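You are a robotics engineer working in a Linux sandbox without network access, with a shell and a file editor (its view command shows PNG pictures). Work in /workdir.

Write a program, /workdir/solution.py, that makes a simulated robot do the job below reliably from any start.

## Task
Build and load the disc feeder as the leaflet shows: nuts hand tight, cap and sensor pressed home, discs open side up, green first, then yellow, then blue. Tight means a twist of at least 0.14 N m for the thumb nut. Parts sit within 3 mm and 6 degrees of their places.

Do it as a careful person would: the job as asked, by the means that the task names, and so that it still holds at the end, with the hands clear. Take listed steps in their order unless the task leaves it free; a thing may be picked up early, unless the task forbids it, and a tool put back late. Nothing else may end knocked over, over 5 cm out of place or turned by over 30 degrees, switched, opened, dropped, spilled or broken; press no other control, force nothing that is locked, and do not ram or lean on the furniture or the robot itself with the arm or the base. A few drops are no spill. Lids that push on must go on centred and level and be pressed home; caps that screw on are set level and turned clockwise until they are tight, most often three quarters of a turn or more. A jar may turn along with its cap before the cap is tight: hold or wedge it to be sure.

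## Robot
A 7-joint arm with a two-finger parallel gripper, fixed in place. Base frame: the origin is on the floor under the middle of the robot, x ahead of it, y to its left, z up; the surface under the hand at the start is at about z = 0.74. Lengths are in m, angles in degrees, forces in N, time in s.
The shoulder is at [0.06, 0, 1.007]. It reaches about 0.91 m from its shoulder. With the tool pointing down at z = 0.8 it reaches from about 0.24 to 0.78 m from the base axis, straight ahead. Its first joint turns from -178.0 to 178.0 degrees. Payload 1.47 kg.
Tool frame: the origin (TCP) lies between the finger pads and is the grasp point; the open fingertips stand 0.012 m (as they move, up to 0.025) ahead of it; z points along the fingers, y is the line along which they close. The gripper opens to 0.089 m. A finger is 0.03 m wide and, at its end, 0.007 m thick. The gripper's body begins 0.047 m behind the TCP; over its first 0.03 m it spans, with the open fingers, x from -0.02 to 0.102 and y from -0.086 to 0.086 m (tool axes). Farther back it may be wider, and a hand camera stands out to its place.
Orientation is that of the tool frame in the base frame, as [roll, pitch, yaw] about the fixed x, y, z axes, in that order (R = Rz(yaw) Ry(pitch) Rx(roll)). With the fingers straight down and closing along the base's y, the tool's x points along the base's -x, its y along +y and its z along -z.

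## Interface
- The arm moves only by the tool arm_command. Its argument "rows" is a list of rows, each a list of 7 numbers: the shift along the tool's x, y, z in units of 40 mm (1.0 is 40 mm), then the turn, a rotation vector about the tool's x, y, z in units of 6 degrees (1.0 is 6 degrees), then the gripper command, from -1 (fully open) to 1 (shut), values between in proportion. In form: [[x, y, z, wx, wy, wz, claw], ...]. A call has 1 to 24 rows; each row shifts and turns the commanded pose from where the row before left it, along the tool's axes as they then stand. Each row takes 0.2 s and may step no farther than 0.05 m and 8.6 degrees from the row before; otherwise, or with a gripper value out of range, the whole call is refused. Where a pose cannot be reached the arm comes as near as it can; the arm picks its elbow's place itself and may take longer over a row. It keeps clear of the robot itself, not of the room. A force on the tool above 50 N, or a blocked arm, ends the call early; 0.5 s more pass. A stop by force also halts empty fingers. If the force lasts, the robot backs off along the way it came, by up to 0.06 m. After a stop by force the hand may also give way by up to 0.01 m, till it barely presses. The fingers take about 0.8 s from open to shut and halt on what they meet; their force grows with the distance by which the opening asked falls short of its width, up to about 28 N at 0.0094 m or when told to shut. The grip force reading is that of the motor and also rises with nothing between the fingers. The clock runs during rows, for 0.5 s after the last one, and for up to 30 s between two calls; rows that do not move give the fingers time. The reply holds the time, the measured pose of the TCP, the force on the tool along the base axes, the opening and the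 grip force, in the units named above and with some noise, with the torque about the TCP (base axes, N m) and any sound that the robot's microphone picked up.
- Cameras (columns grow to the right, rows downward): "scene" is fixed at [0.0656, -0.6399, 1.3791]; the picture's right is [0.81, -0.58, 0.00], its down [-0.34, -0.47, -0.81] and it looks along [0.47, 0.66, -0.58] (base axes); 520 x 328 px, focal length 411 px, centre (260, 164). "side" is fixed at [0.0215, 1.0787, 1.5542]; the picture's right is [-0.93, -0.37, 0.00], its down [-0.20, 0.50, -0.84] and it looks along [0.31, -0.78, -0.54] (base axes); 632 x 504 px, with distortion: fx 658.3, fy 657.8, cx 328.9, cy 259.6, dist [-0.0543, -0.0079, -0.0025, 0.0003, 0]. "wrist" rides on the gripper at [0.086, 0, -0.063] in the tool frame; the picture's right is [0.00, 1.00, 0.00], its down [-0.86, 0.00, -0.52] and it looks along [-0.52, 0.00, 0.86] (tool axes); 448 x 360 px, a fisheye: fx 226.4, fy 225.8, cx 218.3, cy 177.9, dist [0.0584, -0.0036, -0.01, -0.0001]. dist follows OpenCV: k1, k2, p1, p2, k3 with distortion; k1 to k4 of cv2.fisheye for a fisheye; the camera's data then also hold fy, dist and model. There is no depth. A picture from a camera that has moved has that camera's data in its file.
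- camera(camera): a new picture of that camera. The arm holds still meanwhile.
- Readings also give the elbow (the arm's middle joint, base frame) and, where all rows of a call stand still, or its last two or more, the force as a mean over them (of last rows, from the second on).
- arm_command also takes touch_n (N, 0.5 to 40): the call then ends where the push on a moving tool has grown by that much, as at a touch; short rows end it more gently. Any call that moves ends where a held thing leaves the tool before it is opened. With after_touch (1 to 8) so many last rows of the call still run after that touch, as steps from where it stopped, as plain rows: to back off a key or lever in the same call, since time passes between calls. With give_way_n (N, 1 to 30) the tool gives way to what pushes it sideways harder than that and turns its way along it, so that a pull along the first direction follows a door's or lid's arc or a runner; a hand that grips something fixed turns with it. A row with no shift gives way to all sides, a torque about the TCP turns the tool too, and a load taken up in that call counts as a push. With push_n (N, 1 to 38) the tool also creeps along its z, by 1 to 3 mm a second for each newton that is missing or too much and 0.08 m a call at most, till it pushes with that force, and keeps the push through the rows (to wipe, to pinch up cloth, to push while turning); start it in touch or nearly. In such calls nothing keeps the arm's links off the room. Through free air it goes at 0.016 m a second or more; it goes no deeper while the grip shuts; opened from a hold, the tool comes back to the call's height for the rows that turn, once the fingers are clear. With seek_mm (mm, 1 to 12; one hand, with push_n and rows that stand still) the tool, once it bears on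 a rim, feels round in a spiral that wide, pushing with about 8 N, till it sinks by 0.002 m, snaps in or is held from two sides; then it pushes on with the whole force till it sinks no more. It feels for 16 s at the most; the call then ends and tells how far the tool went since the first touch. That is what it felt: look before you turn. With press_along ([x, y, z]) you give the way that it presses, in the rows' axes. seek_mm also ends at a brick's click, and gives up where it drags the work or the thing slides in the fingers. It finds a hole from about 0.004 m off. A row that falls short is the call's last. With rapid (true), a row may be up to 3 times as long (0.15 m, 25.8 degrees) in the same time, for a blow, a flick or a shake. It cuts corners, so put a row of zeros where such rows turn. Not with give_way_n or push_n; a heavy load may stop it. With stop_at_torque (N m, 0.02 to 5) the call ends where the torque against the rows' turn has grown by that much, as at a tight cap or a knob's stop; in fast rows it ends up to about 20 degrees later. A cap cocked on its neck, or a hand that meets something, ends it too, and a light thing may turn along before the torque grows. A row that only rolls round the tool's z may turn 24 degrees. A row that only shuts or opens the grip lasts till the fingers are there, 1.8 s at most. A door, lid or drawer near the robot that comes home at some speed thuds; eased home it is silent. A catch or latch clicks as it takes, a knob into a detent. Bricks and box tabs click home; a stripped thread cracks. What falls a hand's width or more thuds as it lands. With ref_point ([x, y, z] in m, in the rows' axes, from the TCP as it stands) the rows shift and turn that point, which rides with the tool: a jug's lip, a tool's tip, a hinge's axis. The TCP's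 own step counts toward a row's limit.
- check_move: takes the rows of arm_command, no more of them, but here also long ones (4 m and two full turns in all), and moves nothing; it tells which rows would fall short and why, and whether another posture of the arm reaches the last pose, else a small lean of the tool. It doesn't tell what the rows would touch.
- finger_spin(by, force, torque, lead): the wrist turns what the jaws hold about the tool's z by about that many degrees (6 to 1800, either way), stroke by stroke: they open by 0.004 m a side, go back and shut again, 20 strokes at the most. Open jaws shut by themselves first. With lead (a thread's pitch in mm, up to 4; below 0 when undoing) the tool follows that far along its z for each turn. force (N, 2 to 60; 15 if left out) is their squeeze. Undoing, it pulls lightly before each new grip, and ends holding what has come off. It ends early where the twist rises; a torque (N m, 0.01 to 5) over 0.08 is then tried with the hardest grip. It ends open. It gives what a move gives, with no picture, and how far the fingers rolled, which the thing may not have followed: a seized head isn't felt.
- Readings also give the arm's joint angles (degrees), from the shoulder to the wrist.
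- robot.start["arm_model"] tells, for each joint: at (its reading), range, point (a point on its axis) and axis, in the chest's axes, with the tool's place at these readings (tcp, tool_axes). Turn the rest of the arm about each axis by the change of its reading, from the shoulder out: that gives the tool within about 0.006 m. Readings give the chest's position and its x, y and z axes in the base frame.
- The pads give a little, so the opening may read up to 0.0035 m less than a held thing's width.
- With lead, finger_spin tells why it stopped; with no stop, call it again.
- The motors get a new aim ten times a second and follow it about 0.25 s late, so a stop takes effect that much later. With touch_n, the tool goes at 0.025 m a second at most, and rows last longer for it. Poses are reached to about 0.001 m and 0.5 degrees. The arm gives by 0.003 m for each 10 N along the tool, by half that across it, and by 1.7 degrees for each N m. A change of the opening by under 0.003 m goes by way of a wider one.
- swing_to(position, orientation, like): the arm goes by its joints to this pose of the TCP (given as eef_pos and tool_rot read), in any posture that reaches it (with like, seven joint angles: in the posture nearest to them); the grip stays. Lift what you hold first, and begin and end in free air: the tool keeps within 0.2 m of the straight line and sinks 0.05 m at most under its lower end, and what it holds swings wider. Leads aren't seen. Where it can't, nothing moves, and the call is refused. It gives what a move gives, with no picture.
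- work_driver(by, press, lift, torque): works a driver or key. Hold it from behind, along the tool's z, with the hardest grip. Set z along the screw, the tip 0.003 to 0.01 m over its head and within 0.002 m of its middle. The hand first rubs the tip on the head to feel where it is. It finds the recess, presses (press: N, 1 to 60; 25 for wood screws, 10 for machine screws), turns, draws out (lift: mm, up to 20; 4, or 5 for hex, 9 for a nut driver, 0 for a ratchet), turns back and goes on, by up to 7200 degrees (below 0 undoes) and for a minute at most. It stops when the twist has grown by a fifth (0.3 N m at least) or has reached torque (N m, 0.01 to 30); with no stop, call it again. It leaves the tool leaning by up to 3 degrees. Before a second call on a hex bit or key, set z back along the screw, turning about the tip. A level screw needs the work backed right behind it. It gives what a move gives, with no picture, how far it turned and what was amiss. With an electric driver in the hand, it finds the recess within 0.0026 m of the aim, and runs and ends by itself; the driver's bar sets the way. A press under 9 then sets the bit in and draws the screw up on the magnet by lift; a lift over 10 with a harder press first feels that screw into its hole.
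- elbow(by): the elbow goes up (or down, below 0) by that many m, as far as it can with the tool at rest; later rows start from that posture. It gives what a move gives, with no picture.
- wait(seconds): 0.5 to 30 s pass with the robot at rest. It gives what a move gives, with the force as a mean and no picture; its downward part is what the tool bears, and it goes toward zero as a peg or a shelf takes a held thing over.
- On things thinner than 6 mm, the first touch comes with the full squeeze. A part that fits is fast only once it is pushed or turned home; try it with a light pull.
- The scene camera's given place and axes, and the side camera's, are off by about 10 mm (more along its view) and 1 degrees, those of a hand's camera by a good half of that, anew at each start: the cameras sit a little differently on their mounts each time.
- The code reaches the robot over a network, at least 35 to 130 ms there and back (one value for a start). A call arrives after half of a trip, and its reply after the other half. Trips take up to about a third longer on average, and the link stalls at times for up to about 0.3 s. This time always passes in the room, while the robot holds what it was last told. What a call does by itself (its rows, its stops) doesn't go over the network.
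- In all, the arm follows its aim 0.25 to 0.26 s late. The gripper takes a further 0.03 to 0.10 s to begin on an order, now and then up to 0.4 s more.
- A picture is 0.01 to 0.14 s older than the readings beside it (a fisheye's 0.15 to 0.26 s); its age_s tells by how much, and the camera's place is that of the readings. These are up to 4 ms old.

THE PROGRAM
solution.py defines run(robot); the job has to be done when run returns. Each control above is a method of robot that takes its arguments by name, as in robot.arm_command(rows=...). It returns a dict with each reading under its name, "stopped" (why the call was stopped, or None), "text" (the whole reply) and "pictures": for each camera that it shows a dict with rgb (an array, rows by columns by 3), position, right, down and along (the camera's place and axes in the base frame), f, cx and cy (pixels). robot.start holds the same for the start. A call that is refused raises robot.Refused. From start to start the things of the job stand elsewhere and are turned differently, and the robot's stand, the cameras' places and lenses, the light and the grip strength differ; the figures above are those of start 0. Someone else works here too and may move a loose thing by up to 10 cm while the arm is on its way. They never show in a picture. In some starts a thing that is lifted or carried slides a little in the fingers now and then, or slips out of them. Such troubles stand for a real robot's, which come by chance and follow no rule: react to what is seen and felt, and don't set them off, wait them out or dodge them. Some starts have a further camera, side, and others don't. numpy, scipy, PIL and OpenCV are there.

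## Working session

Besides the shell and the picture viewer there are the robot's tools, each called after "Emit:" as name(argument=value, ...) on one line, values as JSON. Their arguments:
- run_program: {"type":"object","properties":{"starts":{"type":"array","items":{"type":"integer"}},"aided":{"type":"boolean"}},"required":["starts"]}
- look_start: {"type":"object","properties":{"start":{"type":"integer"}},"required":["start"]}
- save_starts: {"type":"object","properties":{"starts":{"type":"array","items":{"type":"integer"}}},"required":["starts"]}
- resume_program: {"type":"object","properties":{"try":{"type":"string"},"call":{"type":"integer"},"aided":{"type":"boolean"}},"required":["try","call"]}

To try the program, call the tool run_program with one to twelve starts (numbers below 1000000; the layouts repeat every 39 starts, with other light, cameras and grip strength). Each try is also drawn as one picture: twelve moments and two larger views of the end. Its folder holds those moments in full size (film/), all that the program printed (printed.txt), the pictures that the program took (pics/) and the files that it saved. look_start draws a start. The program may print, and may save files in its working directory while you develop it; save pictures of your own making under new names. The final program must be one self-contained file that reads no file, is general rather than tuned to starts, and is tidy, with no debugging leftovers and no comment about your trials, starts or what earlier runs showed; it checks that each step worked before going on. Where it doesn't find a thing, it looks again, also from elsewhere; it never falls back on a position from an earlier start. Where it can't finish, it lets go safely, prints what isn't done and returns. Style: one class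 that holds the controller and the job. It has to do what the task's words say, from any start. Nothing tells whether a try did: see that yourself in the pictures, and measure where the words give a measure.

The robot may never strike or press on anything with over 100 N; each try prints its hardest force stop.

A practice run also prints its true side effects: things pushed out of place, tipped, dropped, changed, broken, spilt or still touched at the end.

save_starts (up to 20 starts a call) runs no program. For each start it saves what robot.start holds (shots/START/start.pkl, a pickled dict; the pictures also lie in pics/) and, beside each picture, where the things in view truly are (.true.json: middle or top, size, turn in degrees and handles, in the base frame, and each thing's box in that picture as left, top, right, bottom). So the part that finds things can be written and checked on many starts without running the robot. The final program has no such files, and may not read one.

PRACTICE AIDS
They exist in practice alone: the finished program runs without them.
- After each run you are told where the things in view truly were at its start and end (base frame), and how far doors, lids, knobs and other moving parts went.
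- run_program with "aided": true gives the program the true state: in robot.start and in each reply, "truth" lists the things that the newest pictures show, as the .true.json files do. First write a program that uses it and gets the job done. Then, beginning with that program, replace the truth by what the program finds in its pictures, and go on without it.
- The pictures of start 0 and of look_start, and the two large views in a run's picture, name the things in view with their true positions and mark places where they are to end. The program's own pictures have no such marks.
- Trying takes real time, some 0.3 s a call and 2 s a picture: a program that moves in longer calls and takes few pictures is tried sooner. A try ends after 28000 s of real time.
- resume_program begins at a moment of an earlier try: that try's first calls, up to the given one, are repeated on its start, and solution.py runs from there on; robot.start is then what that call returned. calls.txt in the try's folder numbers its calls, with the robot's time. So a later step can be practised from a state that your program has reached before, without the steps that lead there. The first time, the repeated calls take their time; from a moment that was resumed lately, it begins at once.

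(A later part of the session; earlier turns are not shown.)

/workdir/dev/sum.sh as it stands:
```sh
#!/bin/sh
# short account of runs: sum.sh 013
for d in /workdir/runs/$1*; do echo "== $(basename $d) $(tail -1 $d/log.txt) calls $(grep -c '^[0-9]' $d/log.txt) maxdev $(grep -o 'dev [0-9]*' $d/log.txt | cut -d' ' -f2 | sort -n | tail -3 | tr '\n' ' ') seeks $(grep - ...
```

Emit:
run_program(starts=[82,39,45,48,55,58,59,61,62,63,64,65])

```text
start 82: the program ran to its end; ended at 1182 s after 580 calls; force stops 0; side effects: none; picture: runs/029_start82/film.png
truly, at the start (base frame, m): pusher block middle [0.184, 0.368, 0.759], turned -166.0 degrees; air cylinder middle [-0.104, 0.421, 0.761], turned 68.0 degrees; magazine bridge middle [0.385, 0.584, 0.752], turned -4.0 degrees; magazine tube middle [0.19, 0.625, 0.78], turned -46.0 degrees; test disc middle [0.112, 0.638, 0.752], turned 94.0 degrees; test disc middle [-0.096, 0.671, 0.752], turned 30.0 degrees; test disc middle [0.045, 0.67, 0.752], turned 75.0 degrees; light sensor middle [0.374, 0.433, 0.761], turned -137.0 degrees; thumb nut middle [0.453, 0.337, 0.746], turned 117.0 degrees; thumb nut middle [0.265, 0.668, 0.746], turned 159.0 degrees; pivot cap middle [0.111, 0.326, 0.748], turned 87.0 degrees; kitting tray middle [-0.166, 0.484, 0.746], turned -2.0 degrees
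truly, at the end (base frame, m): pusher block middle [0.133, 0.523, 0.773], turned 0.0 degrees; air cylinder middle [0.057, 0.524, 0.787], turned 0.0 degrees; magazine bridge middle [0.193, 0.523, 0.789], turned 0.0 degrees; magazine tube middle [0.193, 0.524, 0.827], turned -49.0 degrees; test disc middle [0.193, 0.523, 0.766], turned 17.0 degrees; test disc middle [0.192, 0.524, 0.79], turned -81.0 degrees; test disc middle [0.192, 0.524, 0.814], turned -10.0 degrees; light sensor middle [0.26, 0.569, 0.771], turned 0.0 degrees; thumb nut middle [0.192, 0.474, 0.803], turned 130.0 degrees; thumb nut middle [0.192, 0.572, 0.803], turned -172.0 degrees; pivot cap middle [0.001, 0.523, 0.794], turned -168.0 degrees; kitting tray middle [0.424, 0.533, 0.746], turned -7.0 degrees; kitting tray middle [-0.166, 0.484, 0.746], turned -2.0 degrees; leaflet middle [0.12, 0.843, 0.873], turned -8.0 degrees
Trying again: the sensor is not where it was.
The feeder is built and loaded.

start 39: the program ran to its end; ended at 1077 s after 567 calls; force stops 0; side effects: none; picture: runs/029_start39/film.png
truly, at the start (base frame, m): pusher block middle [0.323, 0.208, 0.759], turned 25.0 degrees; air cylinder middle [0.463, 0.369, 0.761], turned 82.0 degrees; magazine bridge middle [0.309, 0.017, 0.748], turned -19.0 degrees; magazine tube middle [0.409, -0.274, 0.784], turned 112.0 degrees; test disc middle [0.605, 0.03, 0.752], turned -84.0 degrees; test disc middle [0.357, 0.125, 0.752], turned 89.0 degrees; test disc middle [0.599, 0.109, 0.752], turned -145.0 degrees; light sensor middle [0.435, -0.197, 0.761], turned -83.0 degrees; thumb nut middle [0.708, -0.183, 0.746], turned 17.0 degrees; thumb nut middle [0.271, -0.2, 0.746], turned -77.0 degrees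; pivot cap middle [0.31, 0.116, 0.748], turned -128.0 degrees; leaflet middle [0.768, 0.163, 0.873], turned -96.0 degrees; kitting tray middle [0.448, 0.365, 0.746], turned -95.0 degrees; kitting tray middle [0.448, -0.22, 0.746], turned -90.0 degrees
truly, at the end (base frame, m): pusher block middle [0.474, 0.068, 0.773], turned -90.0 degrees; air cylinder middle [0.474, 0.143, 0.787], turned -90.0 degrees; magazine bridge middle [0.473, 0.008, 0.789], turned -90.0 degrees; magazine tube middle [0.474, 0.008, 0.827], turned 157.0 degrees; test disc middle [0.472, 0.008, 0.766], turned -52.0 degrees; test disc middle [0.474, 0.008, 0.79], turned 146.0 degrees; test disc middle [0.473, 0.008, 0.814], turned -103.0 degrees; light sensor middle [0.519, -0.06, 0.771], turned -90.0 degrees; thumb nut middle [0.522, 0.008, 0.803], turned 15.0 degrees; thumb nut middle [0.424, 0.008, 0.803], turned -62.0 degrees; pivot cap middle [0.473, 0.199, 0.794], turned 113.0 degrees; kitting tray middle [0.448, -0.22, 0.746], turned -90.0 degrees; leaflet middle [0.768, 0.163, 0.873], turned -96.0 degrees; kitting tray middle [0.448, 0.365, 0.746], turned -95.0 degrees
The feeder is built and loaded.

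start 45: the program ran to its end; ended at 1431 s after 731 calls; force stops 0; side effects: none; picture: runs/029_start45/film.png
truly, at the start (base frame, m): pusher block middle [0.284, 0.216, 0.759], turned -20.0 degrees; air cylinder middle [0.231, 0.488, 0.761], turned 61.0 degrees; magazine bridge middle [0.621, 0.074, 0.752], turned -39.0 degrees; magazine tube middle [0.654, 0.262, 0.78], turned 74.0 degrees; test disc middle [0.598, 0.313, 0.752], turned 136.0 degrees; test disc middle [0.373, 0.624, 0.752], turned -2.0 degrees; test disc middle [0.169, 0.302, 0.752], turned 155.0 degrees; light sensor middle [0.71, 0.201, 0.757], turned 127.0 degrees; thumb nut middle [0.402, 0.155, 0.746], turned -71.0 degrees; thumb nut middle [0.353, 0.119, 0.746], turned 16.0 degrees; pivot cap middle [0.293, 0.46, 0.751], turned 117.0 degrees; kitting tray middle [0.246, 0.458, 0.746], turned -45.0 degrees; linen tray middle [0.045, 0.617, 0.755], turned -45.0 degrees
truly, at the end (base frame, m): pusher block middle [0.465, 0.276, 0.773], turned -45.0 degrees; air cylinder middle [0.411, 0.33, 0.787], turned -45.0 degrees; magazine bridge middle [0.506, 0.234, 0.789], turned -45.0 degrees; magazine tube middle [0.506, 0.234, 0.827], turned 89.0 degrees; test disc middle [0.506, 0.233, 0.766], turned 70.0 degrees; test disc middle [0.505, 0.233, 0.79], turned -99.0 degrees; test disc middle [0.507, 0.234, 0.814], turned 64.0 degrees; light sensor middle [0.586, 0.218, 0.771], turned -45.0 degrees; thumb nut middle [0.54, 0.269, 0.803], turned -87.0 degrees; thumb nut middle [0.471, 0.199, 0.803], turned -120.0 degrees; pivot cap middle [0.371, 0.369, 0.794], turned -168.0 degrees; kitting tray middle [0.624, 0.011, 0.746], turned -42.0 degrees; kitting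 tray middle [0.246, 0.458, 0.746], turned -45.0 degrees; leaflet middle [0.682, 0.491, 0.873], turned -52.0 degrees
Trying again: the held thing left the tool; the commanded pose is now the measured one.
Trying again: the held thing left the tool; the commanded pose is now the measured one.
Trying again: there is no clear way for the hand.
Trying again: there is no clear way for the hand.
Trying again: there is no clear way for the hand.
Trying again: there is no clear way for the hand.
Trying again: there is no clear way for the hand.
The feeder is built and loaded.

start 48: the program ran to its end; ended at 1155 s after 642 calls; force stops 0; side effects: none; picture: runs/029_start48/film.png
truly, at the start (base frame, m): pusher block middle [0.18, 0.648, 0.763], turned -50.0 degrees; air cylinder middle [0.251, 0.617, 0.761], turned 40.0 degrees; magazine bridge middle [0.609, 0.219, 0.752], turned -153.0 degrees; magazine tube middle [0.777, 0.487, 0.78], turned 20.0 degrees; test disc middle [0.27, 0.426, 0.752], turned 119.0 degrees; test disc middle [0.215, 0.781, 0.756], turned -92.0 degrees; test disc middle [0.111, 0.457, 0.752], turned -16.0 degrees; light sensor middle [0.685, 0.118, 0.757], turned -92.0 degrees; thumb nut middle [0.542, 0.119, 0.75], turned -103.0 degrees; thumb nut middle [0.339, 0.364, 0.746], turned -111.0 degrees; pivot cap middle [0.056, 0.54, 0.748], turned -125.0 degrees; kitting tray middle [0.199, 0.651, 0.746], turned -41.0 degrees; linen tray middle [0.009, 0.794, 0.755], turned -45.0 degrees
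truly, at the end (base frame, m): pusher block middle [0.429, 0.453, 0.773], turned -45.0 degrees; air cylinder middle [0.376, 0.507, 0.787], turned -45.0 degrees; magazine bridge middle [0.47, 0.411, 0.789], turned -45.0 degrees; magazine tube middle [0.47, 0.411, 0.827], turned 34.0 degrees; test disc middle [0.471, 0.411, 0.766], turned -164.0 degrees; test disc middle [0.47, 0.411, 0.79], turned 131.0 degrees; test disc middle [0.471, 0.412, 0.814], turned 33.0 degrees; light sensor middle [0.551, 0.395, 0.771], turned -45.0 degrees; thumb nut middle [0.436, 0.376, 0.803], turned -120.0 degrees; thumb nut middle [0.505, 0.445, 0.803], turned -141.0 degrees; pivot cap middle [0.335, 0.546, 0.794], turned 101.0 degrees; kitting tray middle [0.607, 0.221, 0.746], turned -45.0 degrees; leaflet middle [0.538, 0.719, 0.873], turned -42.0 degrees; kitting tray middle [0.199, 0.651, 0.746], turned -41.0 degrees
The feeder is built and loaded.

start 55: the program ran to its end; ended at 1030 s after 523 calls; force stops 0; side effects: none; picture: runs/029_start55/film.png
truly, at the start (base frame, m): pusher block middle [0.354, 0.289, 0.763], turned -86.0 degrees; air cylinder middle [0.421, 0.196, 0.761], turned -99.0 degrees; magazine bridge middle [0.496, -0.285, 0.752], turned -85.0 degrees; magazine tube middle [0.385, -0.34, 0.784], turned 163.0 degrees; test disc middle [0.291, 0.108, 0.752], turned 156.0 degrees; test disc middle [0.548, 0.194, 0.756], turned -125.0 degrees; test disc middle [0.632, 0.32, 0.752], turned 91.0 degrees; light sensor middle [0.281, -0.217, 0.757], turned -91.0 degrees; thumb nut middle [0.301, -0.138, 0.746], turned 40.0 degrees; thumb nut middle [0.286, -0.327, 0.746], turned -155.0 degrees; pivot cap middle [0.365, 0.14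, 0.748], turned -101.0 degrees; kitting tray middle [0.453, -0.331, 0.746], turned -88.0 degrees; leaflet middle [0.735, -0.022, 0.873], turned -87.0 degrees
truly, at the end (base frame, m): pusher block middle [0.474, -0.033, 0.773], turned -90.0 degrees; air cylinder middle [0.474, 0.043, 0.787], turned -90.0 degrees; magazine bridge middle [0.473, -0.092, 0.789], turned -90.0 degrees; magazine tube middle [0.474, -0.092, 0.827], turned -167.0 degrees; test disc middle [0.471, -0.093, 0.766], turned 38.0 degrees; test disc middle [0.474, -0.092, 0.79], turned 125.0 degrees; test disc middle [0.474, -0.092, 0.814], turned -31.0 degrees; light sensor middle [0.519, -0.16, 0.771], turned -90.0 degrees; thumb nut middle [0.424, -0.092, 0.803], turned 36.0 degrees; thumb nut middle [0.522, -0.092, 0.803], turned -11.0 degrees; pivot cap middle [0.473, 0.099, 0.794], turned -104.0 degrees; kitting tray middle [0.453, -0.331, 0.746], turned -88.0 degrees; leaflet middle [0.735, -0.022, 0.873], turned -87.0 degrees; kitting tray middle [0.448, 0.25, 0.746], turned -90.0 degrees
The feeder is built and loaded.

start 58: the program ran to its end; ended at 947 s after 480 calls; force stops 0; side effects: none; picture: runs/029_start58/film.png
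truly, at the start (base frame, m): pusher block middle [0.191, 0.598, 0.763], turned -73.0 degrees; air cylinder middle [0.244, 0.341, 0.757], turned -169.0 degrees; magazine bridge middle [0.676, 0.182, 0.752], turned 87.0 degrees; magazine tube middle [0.414, 0.15, 0.78], turned -143.0 degrees; test disc middle [0.147, 0.531, 0.756], turned -24.0 degrees; test disc middle [0.226, 0.513, 0.756], turned -28.0 degrees; test disc middle [0.496, 0.514, 0.752], turned 33.0 degrees; light sensor middle [0.466, 0.082, 0.757], turned 151.0 degrees; thumb nut middle [0.3, 0.287, 0.746], turned -113.0 degrees; thumb nut middle [0.576, 0.125, 0.75], turned -62.0 degrees; pivot cap middle [0.46, 0.211, 0.748], turned 148.0 degrees; kitting tray middle [0.633, 0.159, 0.746], turned -45.0 degrees
truly, at the end (base frame, m): pusher block middle [0.429, 0.382, 0.773], turned -45.0 degrees; air cylinder middle [0.375, 0.436, 0.787], turned -45.0 degrees; magazine bridge middle [0.47, 0.34, 0.789], turned 135.0 degrees; magazine tube middle [0.471, 0.34, 0.827], turned -128.0 degrees; test disc middle [0.471, 0.339, 0.766], turned -144.0 degrees; test disc middle [0.47, 0.34, 0.79], turned -144.0 degrees; test disc middle [0.471, 0.341, 0.814], turned -58.0 degrees; light sensor middle [0.551, 0.325, 0.771], turned -45.0 degrees; thumb nut middle [0.505, 0.375, 0.803], turned -131.0 degrees; thumb nut middle [0.436, 0.305, 0.803], turned -47.0 degrees; pivot cap middle [0.335, 0.475, 0.794], turned 75.0 degrees; kitting tray middle [0.633, 0.159, 0.746], turned -45.0 degrees; kitting tray middle [0.232, 0.591, 0.746], turned -46.0 degrees; leaflet middle [0.668, 0.597, 0.873], turned -53.0 degrees
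The feeder is built and loaded.

start 59: the program ran to its end; ended at 1222 s after 565 calls; force stops 0; side effects: none; picture: runs/029_start59/film.png
truly, at the start (base frame, m): pusher block middle [0.148, 0.442, 0.763], turned -167.0 degrees; air cylinder middle [0.281, 0.542, 0.761], turned 26.0 degrees; magazine bridge middle [0.603, 0.142, 0.752], turned -47.0 degrees; magazine tube middle [0.694, 0.097, 0.784], turned 130.0 degrees; test disc middle [0.29, 0.271, 0.752], turned -127.0 degrees; test disc middle [0.194, 0.564, 0.756], turned 168.0 degrees; test disc middle [0.355, 0.64, 0.752], turned -3.0 degrees; light sensor middle [0.407, 0.163, 0.757], turned -29.0 degrees; thumb nut middle [0.236, 0.307, 0.746], turned 46.0 degrees; thumb nut middle [0.477, 0.413, 0.746], turned 135.0 degrees; pivot cap middle [0.415, 0.483, 0.748], turned 104.0 degrees; kitting tray middle [0.211, 0.494, 0.746], turned -45.0 degrees; linen tray middle [0.009, 0.653, 0.755], turned -45.0 degrees
truly, at the end (base frame, m): pusher block middle [0.429, 0.312, 0.773], turned -45.0 degrees; air cylinder middle [0.376, 0.365, 0.787], turned -45.0 degrees; magazine bridge middle [0.471, 0.27, 0.789], turned -45.0 degrees; magazine tube middle [0.47, 0.269, 0.827], turned 145.0 degrees; test disc middle [0.47, 0.271, 0.766], turned 145.0 degrees; test disc middle [0.47, 0.269, 0.79], turned 53.0 degrees; test disc middle [0.471, 0.268, 0.814], turned -140.0 degrees; light sensor middle [0.551, 0.254, 0.771], turned -45.0 degrees; thumb nut middle [0.505, 0.304, 0.803], turned -3.0 degrees; thumb nut middle [0.436, 0.235, 0.803], turned 118.0 degrees; pivot cap middle [0.335, 0.404, 0.794], turned -16.0 degrees; kitting tray middle [0.598, 0.078,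 0.746], turned -50.0 degrees; kitting tray middle [0.211, 0.494, 0.746], turned -45.0 degrees; leaflet middle [0.633, 0.537, 0.873], turned -35.0 degrees
Trying again: the cylinder is not where it was.
Trying again: the held thing left the tool; the commanded pose is now the measured one.
The feeder is built and loaded.

start 61: the program ran to its end; ended at 980 s after 523 calls; force stops 0; side effects: none; picture: runs/029_start61/film.png
truly, at the start (base frame, m): pusher block middle [0.18, 0.295, 0.759], turned -50.0 degrees; air cylinder middle [0.27, 0.449, 0.761], turned -49.0 degrees; magazine bridge middle [0.432, 0.096, 0.748], turned 10.0 degrees; magazine tube middle [0.754, 0.089, 0.784], turned -130.0 degrees; test disc middle [0.275, 0.258, 0.752], turned -29.0 degrees; test disc middle [0.099, 0.394, 0.752], turned -140.0 degrees; test disc middle [0.539, 0.345, 0.752], turned -107.0 degrees; light sensor middle [0.517, -0.039, 0.757], turned -171.0 degrees; thumb nut middle [0.803, 0.035, 0.746], turned -5.0 degrees; thumb nut middle [0.731, 0.022, 0.75], turned -91.0 degrees; pivot cap middle [0.285, 0.191, 0.748], turned -118.0 degrees; kitting tray middle [0.676, 0.06, 0.746], turned -42.0 degrees
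truly, at the end (base frame, m): pusher block middle [0.464, 0.276, 0.773], turned -45.0 degrees; air cylinder middle [0.411, 0.33, 0.787], turned -44.0 degrees; magazine bridge middle [0.506, 0.234, 0.789], turned -45.0 degrees; magazine tube middle [0.505, 0.234, 0.827], turned -100.0 degrees; test disc middle [0.505, 0.234, 0.766], turned -111.0 degrees; test disc middle [0.506, 0.235, 0.79], turned 83.0 degrees; test disc middle [0.506, 0.234, 0.814], turned 177.0 degrees; light sensor middle [0.586, 0.218, 0.771], turned -45.0 degrees; thumb nut middle [0.54, 0.269, 0.803], turned 53.0 degrees; thumb nut middle [0.471, 0.199, 0.803], turned -105.0 degrees; pivot cap middle [0.371, 0.369, 0.794], turned -29.0 degrees; kitting tray middle [0.676, 0.06, 0.746], turned -42.0 degrees; kitting tray middle [0.269, 0.49, 0.746], turned -51.0 degrees; leaflet middle [0.645, 0.531, 0.873], turned -51.0 degrees
The feeder is built and loaded.

start 62: the program ran to its end; ended at 1143 s after 563 calls; force stops 0; side effects: none; picture: runs/029_start62/film.png
truly, at the start (base frame, m): pusher block middle [0.122, 0.633, 0.763], turned -45.0 degrees; air cylinder middle [0.198, 0.648, 0.761], turned -52.0 degrees; magazine bridge middle [0.599, 0.282, 0.752], turned -68.0 degrees; magazine tube middle [0.53, 0.536, 0.78], turned -73.0 degrees; test disc middle [0.458, 0.619, 0.752], turned 50.0 degrees; test disc middle [0.295, 0.69, 0.756], turned -58.0 degrees; test disc middle [0.252, 0.398, 0.752], turned 172.0 degrees; light sensor middle [0.411, 0.187, 0.757], turned -81.0 degrees; thumb nut middle [0.395, 0.273, 0.746], turned 169.0 degrees; thumb nut middle [0.431, 0.236, 0.746], turned 125.0 degrees; pivot cap middle [0.327, 0.401, 0.748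], turned -156.0 degrees; kitting tray middle [0.614, 0.232, 0.746], turned -45.0 degrees
truly, at the end (base frame, m): pusher block middle [0.429, 0.452, 0.773], turned -45.0 degrees; air cylinder middle [0.375, 0.505, 0.787], turned -45.0 degrees; magazine bridge middle [0.471, 0.411, 0.789], turned -45.0 degrees; magazine tube middle [0.471, 0.412, 0.827], turned -74.0 degrees; test disc middle [0.471, 0.41, 0.766], turned 126.0 degrees; test disc middle [0.47, 0.411, 0.79], turned 2.0 degrees; test disc middle [0.471, 0.413, 0.814], turned -116.0 degrees; light sensor middle [0.551, 0.395, 0.771], turned -45.0 degrees; thumb nut middle [0.505, 0.445, 0.803], turned 154.0 degrees; thumb nut middle [0.436, 0.376, 0.803], turned -175.0 degrees; pivot cap middle [0.335, 0.546, 0.794], turned -82.0 degrees; kitting tray middle [0.614, 0.232, 0.746], turned -45.0 degrees; leaflet middle [0.663, 0.667, 0.873], turned -35.0 degrees; kitting tray middle [0.218, 0.664, 0.746], turned -49.0 degrees
The feeder is built and loaded.

start 63: the program ran to its end; ended at 1051 s after 530 calls; force stops 0; side effects: none; picture: runs/029_start63/film.png
truly, at the start (base frame, m): pusher block middle [0.343, 0.111, 0.759], turned -106.0 degrees; air cylinder middle [0.276, 0.097, 0.757], turned -89.0 degrees; magazine bridge middle [0.506, -0.22, 0.752], turned -75.0 degrees; magazine tube middle [0.707, -0.29, 0.78], turned 138.0 degrees; test disc middle [0.66, 0.384, 0.752], turned 69.0 degrees; test disc middle [0.266, 0.234, 0.752], turned -125.0 degrees; test disc middle [0.434, 0.3, 0.756], turned -162.0 degrees; light sensor middle [0.407, -0.392, 0.757], turned -163.0 degrees; thumb nut middle [0.375, -0.089, 0.746], turned 114.0 degrees;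 thumb nut middle [0.565, -0.041, 0.746], turned 136.0 degrees; pivot cap middle [0.685, 0.327, 0.748], turned -44.0 degrees; kitting tray middle [0.448, 0.3, 0.746], turned -90.0 degrees; linen tray middle [0.418, 0.555, 0.755], turned -90.0 degrees
truly, at the end (base frame, m): pusher block middle [0.473, 0.017, 0.773], turned -90.0 degrees; air cylinder middle [0.473, 0.092, 0.787], turned -90.0 degrees; magazine bridge middle [0.473, -0.042, 0.789], turned -90.0 degrees; magazine tube middle [0.474, -0.043, 0.827], turned 171.0 degrees; test disc middle [0.472, -0.043, 0.766], turned -52.0 degrees; test disc middle [0.474, -0.043, 0.79], turned 103.0 degrees; test disc middle [0.475, -0.043, 0.814], turned 59.0 degrees; light sensor middle [0.519, -0.11, 0.771], turned -91.0 degrees; thumb nut middle [0.424, -0.042, 0.803], turned 90.0 degrees; thumb nut middle [0.522, -0.042, 0.803], turned 116.0 degrees; pivot cap middle [0.473, 0.149, 0.794], turned -165.0 degrees; kitting tray middle [0.448, -0.27, 0.746], turned -90.0 degrees; leaflet middle [0.784, -0.003, 0.873], turned -85.0 degrees; kitting tray middle [0.448, 0.3, 0.746], turned -90.0 degrees
Trying again: the tube is not where it was.
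The feeder is built and loaded.

start 64: the program ran to its end; ended at 1395 s after 707 calls; force stops 0; side effects: none; picture: runs/029_start64/film.png
truly, at the start (base frame, m): pusher block middle [0.463, 0.08, 0.759], turned -146.0 degrees; air cylinder middle [0.276, 0.304, 0.761], turned -157.0 degrees; magazine bridge middle [0.765, 0.011, 0.752], turned -41.0 degrees; magazine tube middle [0.757, 0.213, 0.78], turned 151.0 degrees; test disc middle [0.507, 0.011, 0.752], turned -28.0 degrees; test disc middle [0.491, 0.581, 0.752], turned 59.0 degrees; test disc middle [0.559, 0.385, 0.752], turned 55.0 degrees; light sensor middle [0.679, 0.228, 0.757], turned 14.0 degrees; thumb nut middle [0.676, -0.205, 0.746], turned 149.0 degrees; thumb nut middle [0.376, 0.059, 0.746], turned -145.0 degrees; pivot cap middle [0.537, 0.527, 0.748], turned 30.0 degrees; kitting tray middle [0.766, -0.052, 0.746], turned -44.0 degrees
truly, at the end (base frame, m): pusher block middle [0.571, 0.169, 0.773], turned -45.0 degrees; air cylinder middle [0.517, 0.223, 0.787], turned -45.0 degrees; magazine bridge middle [0.612, 0.128, 0.789], turned -45.0 degrees; magazine tube middle [0.612, 0.128, 0.827], turned 151.0 degrees; test disc middle [0.612, 0.129, 0.766], turned -72.0 degrees; test disc middle [0.613, 0.128, 0.79], turned -47.0 degrees; test disc middle [0.612, 0.129, 0.814], turned 13.0 degrees; light sensor middle [0.692, 0.112, 0.771], turned -45.0 degrees; thumb nut middle [0.577, 0.093, 0.803], turned 116.0 degrees; thumb nut middle [0.646, 0.163, 0.803], turned -162.0 degrees; pivot cap middle [0.477, 0.263, 0.796], turned 111.0 degrees; kitting tray middle [0.766, -0.052, 0.746], turned -44.0 degrees; kitting tray middle [0.345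, 0.352, 0.746], turned -45.0 degrees; leaflet middle [0.767, 0.415, 0.873], turned -43.0 degrees
Trying again: the cylinder is not where it was.
Trying again: the held thing left the tool; the commanded pose is now the measured one.
The feeder is built and loaded.

start 65: the program ran to its end; ended at 1034 s after 529 calls; force stops 0; side effects: none; picture: runs/029_start65/film.png
truly, at the start (base frame, m): pusher block middle [0.349, 0.24, 0.763], turned -179.0 degrees; air cylinder middle [0.414, 0.106, 0.761], turned 44.0 degrees; magazine bridge middle [0.332, -0.218, 0.748], turned 7.0 degrees; magazine tube middle [0.55, -0.381, 0.784], turned -150.0 degrees; test disc middle [0.682, 0.261, 0.752], turned -34.0 degrees; test disc middle [0.603, -0.082, 0.752], turned -88.0 degrees; test disc middle [0.591, -0.191, 0.752], turned -38.0 degrees; light sensor middle [0.514, -0.455, 0.761], turned 84.0 degrees; thumb nut middle [0.287, -0.394, 0.746], turned 132.0 degrees; thumb nut middle [0.577, -0.28, 0.746], turned -167.0 degrees; pivot cap middle [0.27, 0.259, 0.748], turned -10.0 degrees; kitting tray middle [0.448, -0.42, 0.746], turned -90.0 degrees; leaflet middle [0.771, -0.103, 0.873], turned -97.0 degrees
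truly, at the end (base frame, m): pusher block middle [0.473, -0.133, 0.773], turned -90.0 degrees; air cylinder middle [0.474, -0.058, 0.787], turned -90.0 degrees; magazine bridge middle [0.473, -0.192, 0.789], turned 90.0 degrees; magazine tube middle [0.473, -0.192, 0.827], turned -135.0 degrees; test disc middle [0.472, -0.193, 0.766], turned -158.0 degrees; test disc middle [0.474, -0.193, 0.79], turned -132.0 degrees; test disc middle [0.473, -0.194, 0.814], turned -158.0 degrees; light sensor middle [0.519, -0.26, 0.771], turned -90.0 degrees; thumb nut middle [0.424, -0.192, 0.803], turned 84.0 degrees; thumb nut middle [0.522, -0.192, 0.803], turned -90.0 degrees; pivot cap middle [0.473, -0.001, 0.794], turned -142.0 degrees; kitting tray middle [0.448, -0.42, 0.746], turned -90.0 degrees; leaflet middle [0.771, -0.103, 0.873], turned -97.0 degrees; kitting tray middle [0.441, 0.161, 0.746], turned -93.0 degrees
Trying again: the second nut is not where it was.
The feeder is built and loaded.
```

```bash
cd /workdir; for f in runs/029*/log.txt; do echo $(echo $f | cut -d/ -f2) $(sed -n '/install sensor/,/install bridge/p' $f | grep "# seat\|# snapped" | head -4) '|' $(sed -n '/install cap/,/install first/p' $f | grep "# seat\|# snapped\|# home" | head -5); done | sed 's/# //g'; sed -n '/install cap/,/install first/p' runs/029_start64/log.txt | grep -v "travel<\|  view" | sed 's/ J \[[^]]*\]//;s/  */ /g' | cut -c1-170 | tail -22;  sed -n '/install cap/,/install first/p' runs/029_start65/log.txt | grep -v "travel<\|  view" | sed 's/ J \[[^]]*\]//;s/  */ /g' | cut -c1-250 | tail -12; dev/sum.sh 029_start45 220 30
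```

```text
029_start39 seat [-0.2 -0.03 5.62] False seat [-0.12 0.32 -0.28] True | seat [-0.19 0.02 1.88] False snapped [0.66 0.82 0.81] True home cap 0.70 [ 0.03 -0.15 1.49 0.42]
029_start45 seat [ 0.09 -0.03 -0.11] True | seat [-1.33 0.27 1.1 ] False snapped [0.38 0.55 1.29] True home cap 0.71 [-0.06 0.01 1.41 0.24]
029_start48 seat [0.66 0.29 1.02] True | seat [-0.59 -0.23 1.36] False snapped [-0.2 1.02 1.4 ] True home cap 0.67 [ 0.06 -0.11 1.02 0.39]
029_start55 seat [-0.18 0.14 -0.25] True | seat [-1.2 -0.09 5.71] False seat [-1.6 -0.72 -0.45] True home cap 0.86 [-0.05 0.04 1.37 0.26]
029_start58 seat [-0.36 -0.33 -0.17] True | seat [-0.03 -0.15 1.93] False snapped [0.35 0.93 1.71] True home cap 0.58 [-0.08 -0.09 1.05 0.24]
029_start59 seat [0.67 0.4 6.31] False seat [ 0.23 -0.02 0.42] True | seat [-0.59 -0.56 1.21] False snapped [0.2 1.02 1.36] True home cap 0.52 [-0.08 -0.06 0.39 0.25]
029_start61 seat [ 0.26 -0.15 -0.07] True | seat [-0.15 0.48 2.13] False snapped [0.46 0.19 1.84] True home cap 0.72 [-0.1 0.02 1.5 0.42]
029_start62 seat [-0.47 0.21 -0.34] True | seat [-0.2 0.71 1.86] False snapped [0.51 0.38 1.41] True home cap 0.68 [-0.1 -0.12 0.79 0.61]
029_start63 seat [ 0.14 -0.01 -0.03] True | seat [-0.46 -0.16 1.73] False snapped [0.63 0.19 1.53] True home cap 0.75 [-0.1 0. 1.45 0.64]
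029_start64 seat [-0.4 0.48 -0.26] True | seat [1.9 0.59 1.79] False seat [-0.75 -0.69 1.09] False snapped [0.41 0.31 2.66] True home cap 0.65 [-0.05 -0.13 1.68 0.56]
029_start65 seat [ 0.05 -0.14 0. ] True | seat [-0.77 -0.57 1.38] False snapped [0.56 0.8 0.91] True home cap 0.66 [-0.08 -0.12 1.17 0.49]
029_start82 seat [-0.49 -0.1 0.01] True | seat [-0.42 0.56 2.14] False snapped [0.74 0.76 1.19] True home cap 0.66 [ 0.02 -0.08 1.27 0.12]
370 pick<install<work [471. 267.6 837.9] F [ 0.2 0.8 -0.2] gap 36.6 dev 3
371 pick<install<work 3 {'touch_n': 6} [471.9 267.2 816.2] F [-0.1 0.4 -0.1] gap 36.6 
372 set_fingers<pick<install 2 [471.9 267.2 816.2] F [-0.8 -0.2 0.6] gap 15.9 
 # gripped 0.39 [ 0.27 -0.17 0. ] [-0.11 0.06 0.2 ]
375 pick<install<work 4 {'touch_n': 14} [471.5 266.8 828.4] F [ 0. 0.2 -0.2] gap 15.9 
 # hold 0.30 [-0. 0. -0.13] [-0. 0. 0.] 
 # hold 0.45 [-2.42 0.06 0.61] [ -0.02 -10.12 -0.02] <
381 bring<put<install [470.4 269.2 825.8] F [ 0. -0.2 0.8] gap 15.9 dev 13
 # hold 0.44 [ 0.02 0.01 -0.08] [-0. -0. -0.] <
 # hold 0.47 [-0.55 0.07 0.02] [ 0. -2.49 0. ] 
384 press<seat<put 11 {'push_n': 6} [470. 270.3 814.4] F [-4.1 0.1 5. ] gap 15.9 
 # seat [-0.75 -0.69 1.09] False
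385 set_fingers<release<put 2 [469.6 270. 815.6] F [-0.5 0.2 -0.2] gap 25.2 
386 release<put<install 3 [467.7 271.9 833.1] F [0.7 0.3 0.4] gap 25.2 
387 set_fingers<point_at<press_home 2 [467.7 271.9 833. ] F [-0.6 -1. 0.2] gap 0.0 
390 point_at<press_home<install [476.9 263.4 829.8] F [0.7 0.1 0.9] gap 0.0 dev 4
391 press_home<install<work 20 {'touch_n': 28} [477. 263.3 827.4] F [-0.6 -1.1 1.9] gap 0.0 STOP stopped in row 18: the force on the tool changed by as much as was asked;
 # snapped [0.41 0.31 2.66] True
392 press_home<install<work 2 {'touch_n': 15} [476.1 262.9 835.8] F [ 0.7 -0.1 0.5] gap 0.0 
393 install<work<run 3 [476.8 262. 861.5] F [ 0.1 0.6 -0.6] gap 88.9 
 # home cap 0.65 [-0.05 -0.13 1.68 0.56]
== install first nut cpu 323
231 press<seat<put 11 {'push_n': 6} [473.6 3.7 817.7] F [-3.7 0.7 5.7] gap 15.6 
 # seat [-0.77 -0.57 1.38] False
232 set_fingers<release<put 2 [473.4 3.8 818.1] F [-0.1 -0.4 -0.3] gap 24.6 
233 release<put<install 3 [472.9 2. 836.3] F [ 0.6 -0.1 0.4] gap 24.6 
234 set_fingers<point_at<press_home 2 [473.1 1.8 836.4] F [ 1. -0.5 -0.2] gap 0.1 
238 point_at<press_home<install [473.1 -0.7 831.2] F [-1.1 -0.6 -0.3] gap 0.1 dev 4
239 press_home<install<work 20 {'touch_n': 28} [473.6 -0.1 826.3] F [-0.7 -0.1 1.5] gap 0.1 STOP stopped in row 18: the force on the tool changed by as much as was asked; the commanded pose now lies on the row's line, as far along as the tool got hea
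 # snapped [0.56 0.8 0.91] True
240 press_home<install<work 2 {'touch_n': 15} [473.5 -1.3 837. ] F [-0.2 -0.3 0. ] gap 0.1 
241 install<work<run 3 [470.9 -1.9 861.7] F [ 0.9 -0.7 -0.6] gap 88.8 
 # home cap 0.66 [-0.08 -0.12 1.17 0.49]
== install first nut cpu 101
== 029_start45 cpu 464.84 calls 484 maxdev 9 10 11  seeks 0
234 press_home<install<work 21 {'touch_n': 28} [370.9 369.6 826.4] gap 0.0 STOP stopped in row 19: the force on the tool changed by as much as was asked
257 travel<bring<put [352.8 118.5 779.8] gap 9.2 STOP the held thing left the tool
 # MISHAP the held thing left the tool
 # fallen first nut [((0.74), (0.19), (0.75), ([355., 119., 746.]), 0), ((0.74), (0.19), (0.75), ([355., 119., 746.]), 0), ((0.74), (0.19), (0.75), ([355., 119., 746.]), 0)]
299 travel<bring<put [434. 171. 849.5] gap 10.1 STOP the held thing left the tool
 # MISHAP the held thing left the tool
 # fallen first nut [((0.52), (0.07), (0.72), ([418., 201., 751.]), 90), ((0.52), (0.07), (0.72), ([418., 201., 751.]), 90), ((0.52), (0.07), (0.72), ([418., 201., 751.]), 90)]
 # MISHAP there is no clear way for the hand
 # fallen first nut [((0.63), (0.11), (0.66), ([418., 201., 751.]), 90), ((0.63), (0.11), (0.66), ([418., 201., 751.]), 90), ((0.63), (0.11), (0.66), ([418., 201., 751.]), 90)]
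 # MISHAP there is no clear way for the hand
 # fallen first nut [((0.63), (0.12), (0.64), ([418., 201., 751.]), 90), ((0.63), (0.12), (0.64), ([418., 201., 751.]), 90), ((0.63), (0.12), (0.64), ([418., 201., 751.]), 90)]
 # MISHAP there is no clear way for the hand
 # fallen first nut [((0.63), (0.11), (0.66), ([418., 201., 751.]), 90), ((0.63), (0.11), (0.66), ([418., 201., 751.]), 90), ((0.63), (0.11), (0.66), ([418., 201., 751.]), 90)]
 # MISHAP there is no clear way for the hand
 # fallen first nut [((0.6), (0.1), (0.67), ([418., 201., 751.]), 90), ((0.6), (0.1), (0.67), ([418., 201., 751.]), 90), ((0.6), (0.1), (0.67), ([418., 201., 751.]), 90)]
 # MISHAP there is no clear way for the hand
 # fallen first nut [((0.64), (0.12), (0.68), ([418., 201., 751.]), 90), ((0.64), (0.12), (0.68), ([418., 201., 751.]), 90), ((0.63), (0.12), (0.68), ([418., 201., 751.]), 90)]
 # park [542.75 5.43 773.26] lean 47.50 part lean 44.61
639 set_fingers<release<put 2 [506.2 233.2 894.6] gap 84.1 heard: thud
```

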